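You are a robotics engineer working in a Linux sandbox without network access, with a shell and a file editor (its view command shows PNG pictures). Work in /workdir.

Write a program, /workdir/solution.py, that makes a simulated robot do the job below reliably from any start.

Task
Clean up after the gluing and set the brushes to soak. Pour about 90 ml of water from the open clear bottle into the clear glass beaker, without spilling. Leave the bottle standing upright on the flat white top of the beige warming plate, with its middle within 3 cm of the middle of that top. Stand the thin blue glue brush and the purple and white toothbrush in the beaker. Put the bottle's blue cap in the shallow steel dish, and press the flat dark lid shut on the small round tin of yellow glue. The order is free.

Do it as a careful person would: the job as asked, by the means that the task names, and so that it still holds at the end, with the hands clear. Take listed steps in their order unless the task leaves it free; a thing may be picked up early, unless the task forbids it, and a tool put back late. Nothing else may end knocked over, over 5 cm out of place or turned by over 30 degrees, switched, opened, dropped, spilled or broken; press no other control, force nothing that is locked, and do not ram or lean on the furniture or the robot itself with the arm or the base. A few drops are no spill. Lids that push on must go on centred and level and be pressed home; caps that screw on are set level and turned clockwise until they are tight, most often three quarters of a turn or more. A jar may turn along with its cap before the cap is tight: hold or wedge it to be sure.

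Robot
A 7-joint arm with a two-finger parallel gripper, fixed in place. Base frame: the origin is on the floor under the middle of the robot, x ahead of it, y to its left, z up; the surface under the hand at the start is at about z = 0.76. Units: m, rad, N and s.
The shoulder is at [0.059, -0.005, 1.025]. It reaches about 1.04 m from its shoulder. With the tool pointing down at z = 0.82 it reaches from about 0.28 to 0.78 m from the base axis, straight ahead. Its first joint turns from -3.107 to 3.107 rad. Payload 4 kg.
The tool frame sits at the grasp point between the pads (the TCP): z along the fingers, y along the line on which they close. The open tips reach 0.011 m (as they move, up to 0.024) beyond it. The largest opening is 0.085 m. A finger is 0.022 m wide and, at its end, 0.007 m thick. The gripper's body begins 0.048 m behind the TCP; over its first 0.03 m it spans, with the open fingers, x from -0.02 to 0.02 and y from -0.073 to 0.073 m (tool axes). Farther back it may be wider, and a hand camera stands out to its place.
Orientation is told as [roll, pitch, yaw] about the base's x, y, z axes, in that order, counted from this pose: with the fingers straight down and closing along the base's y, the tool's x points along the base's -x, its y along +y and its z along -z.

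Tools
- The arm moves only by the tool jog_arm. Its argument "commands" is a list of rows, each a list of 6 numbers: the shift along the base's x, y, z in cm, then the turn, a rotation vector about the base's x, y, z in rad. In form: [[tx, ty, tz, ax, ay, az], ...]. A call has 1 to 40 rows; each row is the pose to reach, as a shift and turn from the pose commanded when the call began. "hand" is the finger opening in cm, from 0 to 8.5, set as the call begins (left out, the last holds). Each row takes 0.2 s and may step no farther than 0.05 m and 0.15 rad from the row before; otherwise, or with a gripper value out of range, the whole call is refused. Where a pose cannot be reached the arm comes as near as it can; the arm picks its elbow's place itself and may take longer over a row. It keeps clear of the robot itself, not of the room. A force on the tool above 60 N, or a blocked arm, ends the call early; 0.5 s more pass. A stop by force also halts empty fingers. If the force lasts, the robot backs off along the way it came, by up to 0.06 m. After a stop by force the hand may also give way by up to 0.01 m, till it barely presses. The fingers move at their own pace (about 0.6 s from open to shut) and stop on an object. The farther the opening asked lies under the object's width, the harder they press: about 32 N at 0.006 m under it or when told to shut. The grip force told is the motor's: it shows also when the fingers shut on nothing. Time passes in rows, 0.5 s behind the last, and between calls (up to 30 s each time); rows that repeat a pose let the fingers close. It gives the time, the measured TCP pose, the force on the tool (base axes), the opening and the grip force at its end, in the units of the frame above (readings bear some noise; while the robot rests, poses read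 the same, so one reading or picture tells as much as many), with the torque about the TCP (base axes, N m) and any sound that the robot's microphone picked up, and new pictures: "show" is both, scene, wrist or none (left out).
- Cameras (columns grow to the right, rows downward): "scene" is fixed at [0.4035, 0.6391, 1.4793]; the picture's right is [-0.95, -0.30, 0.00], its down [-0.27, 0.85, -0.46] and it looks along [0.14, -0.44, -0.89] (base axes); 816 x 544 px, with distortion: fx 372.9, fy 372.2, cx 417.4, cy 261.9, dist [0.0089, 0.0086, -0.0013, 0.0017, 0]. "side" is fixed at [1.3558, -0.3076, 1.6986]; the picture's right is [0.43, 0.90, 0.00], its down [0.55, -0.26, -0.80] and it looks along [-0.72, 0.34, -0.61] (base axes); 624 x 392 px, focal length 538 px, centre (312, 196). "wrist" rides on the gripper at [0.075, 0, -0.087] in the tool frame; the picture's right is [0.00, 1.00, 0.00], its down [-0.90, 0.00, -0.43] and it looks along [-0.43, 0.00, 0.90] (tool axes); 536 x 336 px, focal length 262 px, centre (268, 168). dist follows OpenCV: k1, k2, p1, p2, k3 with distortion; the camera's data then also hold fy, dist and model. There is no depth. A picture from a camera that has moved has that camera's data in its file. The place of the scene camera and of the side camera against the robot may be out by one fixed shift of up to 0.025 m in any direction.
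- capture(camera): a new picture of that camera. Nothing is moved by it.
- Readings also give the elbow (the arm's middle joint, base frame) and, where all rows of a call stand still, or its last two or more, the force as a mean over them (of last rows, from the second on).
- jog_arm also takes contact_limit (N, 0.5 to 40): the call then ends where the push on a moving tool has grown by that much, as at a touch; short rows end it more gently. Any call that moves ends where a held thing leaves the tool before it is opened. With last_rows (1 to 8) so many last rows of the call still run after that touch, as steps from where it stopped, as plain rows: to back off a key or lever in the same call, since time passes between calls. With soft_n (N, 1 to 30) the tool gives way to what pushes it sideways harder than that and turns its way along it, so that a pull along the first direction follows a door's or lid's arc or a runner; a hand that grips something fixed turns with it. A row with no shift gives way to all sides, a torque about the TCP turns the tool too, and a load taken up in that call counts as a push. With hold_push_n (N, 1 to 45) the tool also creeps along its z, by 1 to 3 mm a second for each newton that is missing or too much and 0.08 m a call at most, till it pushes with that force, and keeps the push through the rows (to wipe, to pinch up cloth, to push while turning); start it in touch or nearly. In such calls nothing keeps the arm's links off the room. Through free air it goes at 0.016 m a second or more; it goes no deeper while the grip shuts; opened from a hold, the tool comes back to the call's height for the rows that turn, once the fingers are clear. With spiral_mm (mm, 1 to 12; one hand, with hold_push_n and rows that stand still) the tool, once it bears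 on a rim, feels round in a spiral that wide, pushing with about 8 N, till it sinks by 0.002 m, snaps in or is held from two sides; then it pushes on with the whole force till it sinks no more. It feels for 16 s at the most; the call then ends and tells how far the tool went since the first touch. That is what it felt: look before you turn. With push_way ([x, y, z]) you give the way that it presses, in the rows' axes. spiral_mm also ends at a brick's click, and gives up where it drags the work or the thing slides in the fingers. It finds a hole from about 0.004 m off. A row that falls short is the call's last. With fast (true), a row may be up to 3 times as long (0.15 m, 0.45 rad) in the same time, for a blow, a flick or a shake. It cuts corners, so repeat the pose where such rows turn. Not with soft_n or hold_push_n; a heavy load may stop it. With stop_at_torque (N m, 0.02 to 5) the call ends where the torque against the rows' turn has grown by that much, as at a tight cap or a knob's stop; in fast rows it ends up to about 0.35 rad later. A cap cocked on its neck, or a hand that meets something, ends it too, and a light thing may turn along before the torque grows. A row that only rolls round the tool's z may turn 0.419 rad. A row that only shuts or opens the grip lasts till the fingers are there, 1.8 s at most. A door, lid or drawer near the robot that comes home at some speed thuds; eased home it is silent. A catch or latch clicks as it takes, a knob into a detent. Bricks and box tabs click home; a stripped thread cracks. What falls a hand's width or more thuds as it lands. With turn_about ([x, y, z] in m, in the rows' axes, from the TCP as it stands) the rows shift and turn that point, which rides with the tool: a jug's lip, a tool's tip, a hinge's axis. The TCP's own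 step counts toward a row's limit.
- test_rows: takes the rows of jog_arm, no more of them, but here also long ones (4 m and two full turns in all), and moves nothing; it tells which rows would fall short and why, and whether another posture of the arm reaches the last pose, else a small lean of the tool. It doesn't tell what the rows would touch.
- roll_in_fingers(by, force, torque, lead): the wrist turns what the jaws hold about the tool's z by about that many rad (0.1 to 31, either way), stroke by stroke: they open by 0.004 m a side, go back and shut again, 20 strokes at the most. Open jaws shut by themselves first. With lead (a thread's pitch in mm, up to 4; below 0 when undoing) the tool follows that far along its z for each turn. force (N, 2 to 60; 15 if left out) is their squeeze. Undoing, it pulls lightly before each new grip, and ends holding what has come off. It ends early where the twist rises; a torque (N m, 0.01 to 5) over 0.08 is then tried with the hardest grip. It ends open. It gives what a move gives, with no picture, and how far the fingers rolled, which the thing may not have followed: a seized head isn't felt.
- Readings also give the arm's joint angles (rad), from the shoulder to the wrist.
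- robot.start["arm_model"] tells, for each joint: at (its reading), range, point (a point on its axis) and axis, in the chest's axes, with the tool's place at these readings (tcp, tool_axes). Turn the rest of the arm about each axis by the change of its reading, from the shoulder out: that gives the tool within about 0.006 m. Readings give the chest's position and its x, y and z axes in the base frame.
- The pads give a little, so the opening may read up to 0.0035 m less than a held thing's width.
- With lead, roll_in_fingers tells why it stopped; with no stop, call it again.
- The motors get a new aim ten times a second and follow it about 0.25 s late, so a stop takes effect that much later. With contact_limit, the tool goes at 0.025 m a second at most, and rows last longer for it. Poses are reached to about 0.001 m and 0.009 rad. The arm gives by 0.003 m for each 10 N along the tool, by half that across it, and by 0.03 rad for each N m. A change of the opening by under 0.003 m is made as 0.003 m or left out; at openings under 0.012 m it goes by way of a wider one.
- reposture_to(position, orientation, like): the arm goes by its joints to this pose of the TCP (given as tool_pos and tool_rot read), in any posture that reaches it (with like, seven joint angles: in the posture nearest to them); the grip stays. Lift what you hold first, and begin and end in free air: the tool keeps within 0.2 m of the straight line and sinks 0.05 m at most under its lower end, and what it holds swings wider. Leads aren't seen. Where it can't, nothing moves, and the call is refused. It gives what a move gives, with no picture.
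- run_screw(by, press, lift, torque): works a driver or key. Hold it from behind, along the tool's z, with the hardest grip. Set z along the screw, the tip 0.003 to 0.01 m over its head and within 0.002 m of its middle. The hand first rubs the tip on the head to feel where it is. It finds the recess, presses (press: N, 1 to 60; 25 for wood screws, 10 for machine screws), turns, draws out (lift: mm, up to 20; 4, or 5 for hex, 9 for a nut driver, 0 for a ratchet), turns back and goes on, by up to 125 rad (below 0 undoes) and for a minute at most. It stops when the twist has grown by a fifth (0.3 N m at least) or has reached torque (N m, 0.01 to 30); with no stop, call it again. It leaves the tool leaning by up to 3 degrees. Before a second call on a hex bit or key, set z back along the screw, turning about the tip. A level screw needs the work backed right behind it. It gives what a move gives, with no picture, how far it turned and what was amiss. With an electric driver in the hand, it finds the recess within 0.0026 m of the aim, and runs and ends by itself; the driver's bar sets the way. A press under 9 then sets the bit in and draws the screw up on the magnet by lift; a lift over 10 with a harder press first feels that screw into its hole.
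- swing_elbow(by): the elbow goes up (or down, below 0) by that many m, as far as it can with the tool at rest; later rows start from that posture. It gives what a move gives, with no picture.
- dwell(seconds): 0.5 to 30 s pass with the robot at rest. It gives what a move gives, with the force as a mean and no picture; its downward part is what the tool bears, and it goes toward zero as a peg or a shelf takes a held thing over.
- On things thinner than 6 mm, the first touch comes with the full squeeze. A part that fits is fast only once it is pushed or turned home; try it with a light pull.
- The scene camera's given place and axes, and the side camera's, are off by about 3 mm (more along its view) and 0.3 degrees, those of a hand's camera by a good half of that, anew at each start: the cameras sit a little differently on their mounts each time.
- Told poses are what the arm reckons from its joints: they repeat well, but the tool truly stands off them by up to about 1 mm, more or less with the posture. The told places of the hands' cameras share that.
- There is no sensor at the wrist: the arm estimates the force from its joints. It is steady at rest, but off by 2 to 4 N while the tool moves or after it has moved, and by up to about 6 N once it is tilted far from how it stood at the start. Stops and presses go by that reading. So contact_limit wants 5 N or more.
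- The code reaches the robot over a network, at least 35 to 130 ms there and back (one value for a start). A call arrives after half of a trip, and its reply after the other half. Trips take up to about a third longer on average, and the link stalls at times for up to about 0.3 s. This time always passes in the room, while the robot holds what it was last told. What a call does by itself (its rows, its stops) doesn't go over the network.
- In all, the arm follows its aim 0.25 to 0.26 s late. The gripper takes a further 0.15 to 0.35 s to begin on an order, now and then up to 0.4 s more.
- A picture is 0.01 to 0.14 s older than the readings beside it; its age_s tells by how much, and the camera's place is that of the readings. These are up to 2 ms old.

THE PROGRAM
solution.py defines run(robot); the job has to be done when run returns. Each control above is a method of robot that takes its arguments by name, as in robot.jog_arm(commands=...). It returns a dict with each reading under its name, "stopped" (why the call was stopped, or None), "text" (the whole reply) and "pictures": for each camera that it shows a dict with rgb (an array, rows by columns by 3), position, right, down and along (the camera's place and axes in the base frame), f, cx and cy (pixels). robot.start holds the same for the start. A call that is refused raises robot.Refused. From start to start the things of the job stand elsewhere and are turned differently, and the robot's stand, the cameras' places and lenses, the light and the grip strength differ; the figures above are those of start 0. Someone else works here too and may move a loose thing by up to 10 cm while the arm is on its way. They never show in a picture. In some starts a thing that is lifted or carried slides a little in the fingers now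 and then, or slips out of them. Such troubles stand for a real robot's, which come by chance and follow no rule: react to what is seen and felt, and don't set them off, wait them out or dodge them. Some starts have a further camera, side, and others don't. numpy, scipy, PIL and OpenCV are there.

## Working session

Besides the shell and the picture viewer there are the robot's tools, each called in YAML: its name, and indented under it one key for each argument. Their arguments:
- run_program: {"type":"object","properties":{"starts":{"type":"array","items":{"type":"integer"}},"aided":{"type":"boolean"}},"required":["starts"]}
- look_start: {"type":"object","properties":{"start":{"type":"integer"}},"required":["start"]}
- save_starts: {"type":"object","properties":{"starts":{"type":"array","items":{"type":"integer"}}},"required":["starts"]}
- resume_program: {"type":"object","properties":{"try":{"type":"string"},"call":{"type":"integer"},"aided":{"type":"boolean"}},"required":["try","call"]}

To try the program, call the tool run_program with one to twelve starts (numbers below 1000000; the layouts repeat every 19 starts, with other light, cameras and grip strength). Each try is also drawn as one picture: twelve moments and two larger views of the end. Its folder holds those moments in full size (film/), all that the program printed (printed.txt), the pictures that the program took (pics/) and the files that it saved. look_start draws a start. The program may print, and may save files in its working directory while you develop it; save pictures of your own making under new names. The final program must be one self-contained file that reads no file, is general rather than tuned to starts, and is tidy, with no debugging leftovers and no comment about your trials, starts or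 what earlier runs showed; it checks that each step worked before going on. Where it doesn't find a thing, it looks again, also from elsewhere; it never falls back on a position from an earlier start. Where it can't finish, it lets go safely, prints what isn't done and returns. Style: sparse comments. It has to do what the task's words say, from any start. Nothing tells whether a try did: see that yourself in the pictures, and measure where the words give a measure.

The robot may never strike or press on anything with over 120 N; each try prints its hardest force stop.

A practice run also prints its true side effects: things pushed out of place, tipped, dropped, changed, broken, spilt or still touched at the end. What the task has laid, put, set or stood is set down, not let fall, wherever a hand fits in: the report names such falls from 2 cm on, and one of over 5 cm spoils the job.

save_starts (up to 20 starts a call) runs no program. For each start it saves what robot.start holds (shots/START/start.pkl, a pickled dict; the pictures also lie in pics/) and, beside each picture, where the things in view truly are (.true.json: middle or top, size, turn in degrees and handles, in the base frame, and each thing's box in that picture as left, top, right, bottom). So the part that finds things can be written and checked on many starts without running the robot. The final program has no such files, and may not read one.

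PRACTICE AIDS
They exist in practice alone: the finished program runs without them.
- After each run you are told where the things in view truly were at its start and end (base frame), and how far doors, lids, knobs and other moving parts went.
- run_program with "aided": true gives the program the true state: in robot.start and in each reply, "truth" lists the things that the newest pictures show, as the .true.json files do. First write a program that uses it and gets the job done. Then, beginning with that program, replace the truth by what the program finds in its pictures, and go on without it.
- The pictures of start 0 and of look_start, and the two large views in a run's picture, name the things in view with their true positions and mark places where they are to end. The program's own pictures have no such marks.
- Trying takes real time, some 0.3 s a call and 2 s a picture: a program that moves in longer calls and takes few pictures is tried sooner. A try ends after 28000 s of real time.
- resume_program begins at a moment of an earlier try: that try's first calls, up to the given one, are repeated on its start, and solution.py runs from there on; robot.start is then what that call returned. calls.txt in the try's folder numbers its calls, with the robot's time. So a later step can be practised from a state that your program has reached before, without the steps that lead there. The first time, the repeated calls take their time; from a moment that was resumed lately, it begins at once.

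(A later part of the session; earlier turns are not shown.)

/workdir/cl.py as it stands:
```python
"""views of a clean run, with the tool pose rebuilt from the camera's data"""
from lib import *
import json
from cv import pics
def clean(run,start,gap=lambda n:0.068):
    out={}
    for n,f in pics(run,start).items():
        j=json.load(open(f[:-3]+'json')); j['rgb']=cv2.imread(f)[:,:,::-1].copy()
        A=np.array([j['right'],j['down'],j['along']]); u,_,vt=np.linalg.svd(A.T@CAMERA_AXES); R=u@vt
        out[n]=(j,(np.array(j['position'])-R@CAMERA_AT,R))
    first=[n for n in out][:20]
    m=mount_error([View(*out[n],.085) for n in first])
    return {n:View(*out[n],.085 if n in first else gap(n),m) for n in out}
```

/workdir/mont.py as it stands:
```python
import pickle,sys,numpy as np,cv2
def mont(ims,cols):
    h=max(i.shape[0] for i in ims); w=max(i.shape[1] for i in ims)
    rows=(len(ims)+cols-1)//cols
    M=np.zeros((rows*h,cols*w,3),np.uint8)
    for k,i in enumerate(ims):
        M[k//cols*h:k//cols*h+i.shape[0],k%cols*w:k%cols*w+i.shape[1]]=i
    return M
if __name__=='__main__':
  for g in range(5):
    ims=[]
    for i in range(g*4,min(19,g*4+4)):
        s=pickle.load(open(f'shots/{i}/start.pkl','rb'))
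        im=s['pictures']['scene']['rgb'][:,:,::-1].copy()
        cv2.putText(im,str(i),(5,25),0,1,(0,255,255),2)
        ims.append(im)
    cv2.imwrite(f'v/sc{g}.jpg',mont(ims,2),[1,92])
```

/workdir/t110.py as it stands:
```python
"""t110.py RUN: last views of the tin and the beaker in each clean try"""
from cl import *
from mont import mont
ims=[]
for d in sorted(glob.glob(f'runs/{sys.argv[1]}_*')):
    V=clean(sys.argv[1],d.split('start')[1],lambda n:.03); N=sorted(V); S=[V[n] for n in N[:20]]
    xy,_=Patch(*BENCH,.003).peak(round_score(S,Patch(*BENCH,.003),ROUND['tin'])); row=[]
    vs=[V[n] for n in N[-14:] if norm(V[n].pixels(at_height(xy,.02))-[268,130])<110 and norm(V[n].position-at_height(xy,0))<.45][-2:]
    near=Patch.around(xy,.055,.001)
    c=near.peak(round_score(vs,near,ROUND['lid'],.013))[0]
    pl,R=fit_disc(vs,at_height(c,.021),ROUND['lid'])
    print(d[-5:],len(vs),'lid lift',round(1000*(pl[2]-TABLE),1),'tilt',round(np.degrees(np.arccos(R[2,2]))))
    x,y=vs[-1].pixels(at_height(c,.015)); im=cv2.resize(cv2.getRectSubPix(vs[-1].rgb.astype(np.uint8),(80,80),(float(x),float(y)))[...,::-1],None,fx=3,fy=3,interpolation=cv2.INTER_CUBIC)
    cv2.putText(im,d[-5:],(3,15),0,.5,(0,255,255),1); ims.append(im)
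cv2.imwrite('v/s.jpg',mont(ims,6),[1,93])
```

```bash
cd /workdir; python t112.py 052 | cut -c1-140; python t110.py 052; cmp solution.py bak/solution_052.py && cmp solution.py runs/052_start80020/solution.py && echo final-matches; grep -n "open(\|pickle\|truth\|import" solution.py
```

```text
052 80009 [0.312 0.324] [1.8 2.5] steps 14 [(54, 119, 58.0), (54, 128, 89.5)]
052 80010 [0.381 0.263] [3.4 1.2] steps 13 [(54, 115, 58.5), (54, 124, 89.0)]
052 80011 [0.248 0.3  ] [2.8 3.3] steps 12 [(54, 111, 50.0), (54, 120, 82.5), (54, 129, 90.0)]
052 80012 [0.269 0.289] [0.9 3.3] steps 13 [(54, 115, 43.0), (54, 124, 86.5), (54, 133, 90.5)]
052 80013 [0.27  0.392] [ 1.6 -2.7] steps 12 [(54, 111, 51.5), (54, 120, 84.0), (54, 129, 89.0)]
052 80014 [0.253 0.394] [-0.8 -0.3] steps 14 [(54, 119, 61.5), (54, 128, 86.0), (54, 137, 90.5)]
052 80015 [0.219 0.595] [-0.5 -1.5] steps 13 [(54, 115, 59.0), (54, 124, 90.0)]
052 80016 [ 0.271 -0.188] [ 0.6 -2. ] steps 13 [(54, 115, 45.5), (54, 124, 85.0), (54, 133, 86.0), (54, 142, 85.5), (54, 151, 90.0)]
052 80017 [0.295 0.12 ] [ 0.5 -0.1] steps 10 [(54, 103, 0.0), (54, 168, 69.5), (54, 177, 88.5)]
052 80018 [0.33  0.221] [-2.4  1.2] steps 13 [(54, 115, 49.0), (54, 124, 75.5), (54, 133, 88.0)]
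052 80019 [0.269 0.357] [ 0.4 -0.1] steps 12 [(54, 111, 49.0), (54, 120, 78.5), (54, 129, 93.0)]
052 80020 [0.235 0.367] [-2.   1.6] steps 14 [(54, 119, 64.5), (54, 128, 88.0)]
80009 2 lid lift 13.6 tilt 3
80010 2 lid lift 11.0 tilt 2
80011 2 lid lift 11.4 tilt 3
80012 2 lid lift 13.0 tilt 3
80013 2 lid lift 15.0 tilt 5
80014 2 lid lift 12.6 tilt 2
80015 2 lid lift 13.0 tilt 4
80016 2 lid lift 14.0 tilt 3
80017 2 lid lift 15.6 tilt 3
80018 2 lid lift 13.0 tilt 2
80019 2 lid lift 13.0 tilt 1
80020 2 lid lift 12.4 tilt 2
final-matches
2:import copy
3:from collections import namedtuple
4:from contextlib import suppress
5:from functools import partial
7:import cv2
8:import numpy as np
9:from scipy import ndimage, optimize
10:from scipy.spatial import ConvexHull
11:from scipy.spatial.transform import Rotation
```

View /workdir/v/s.jpg

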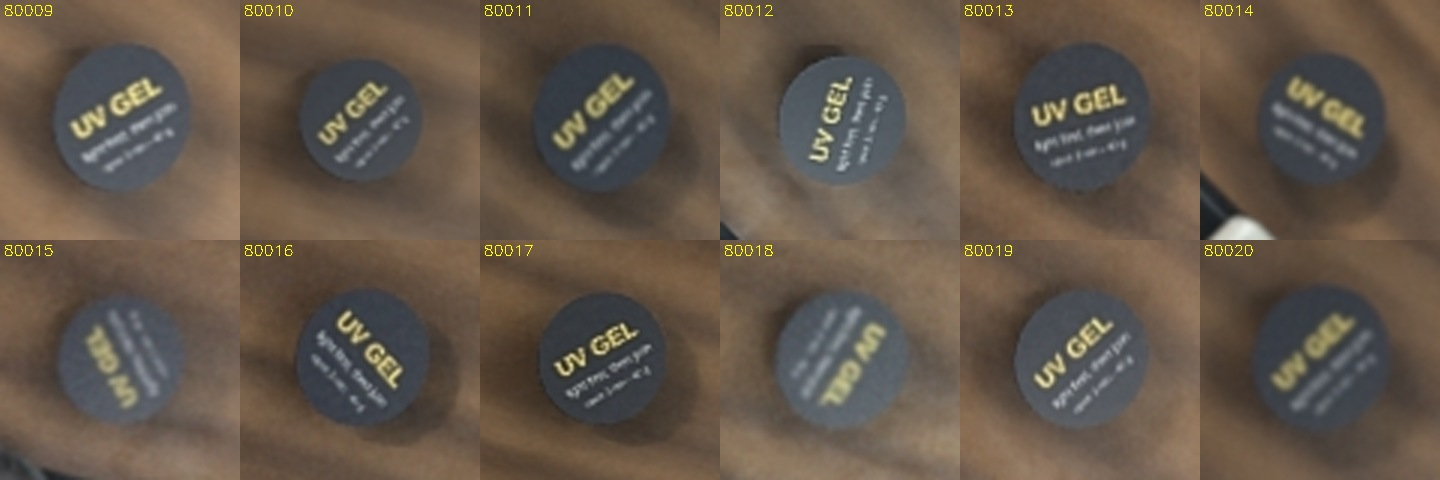

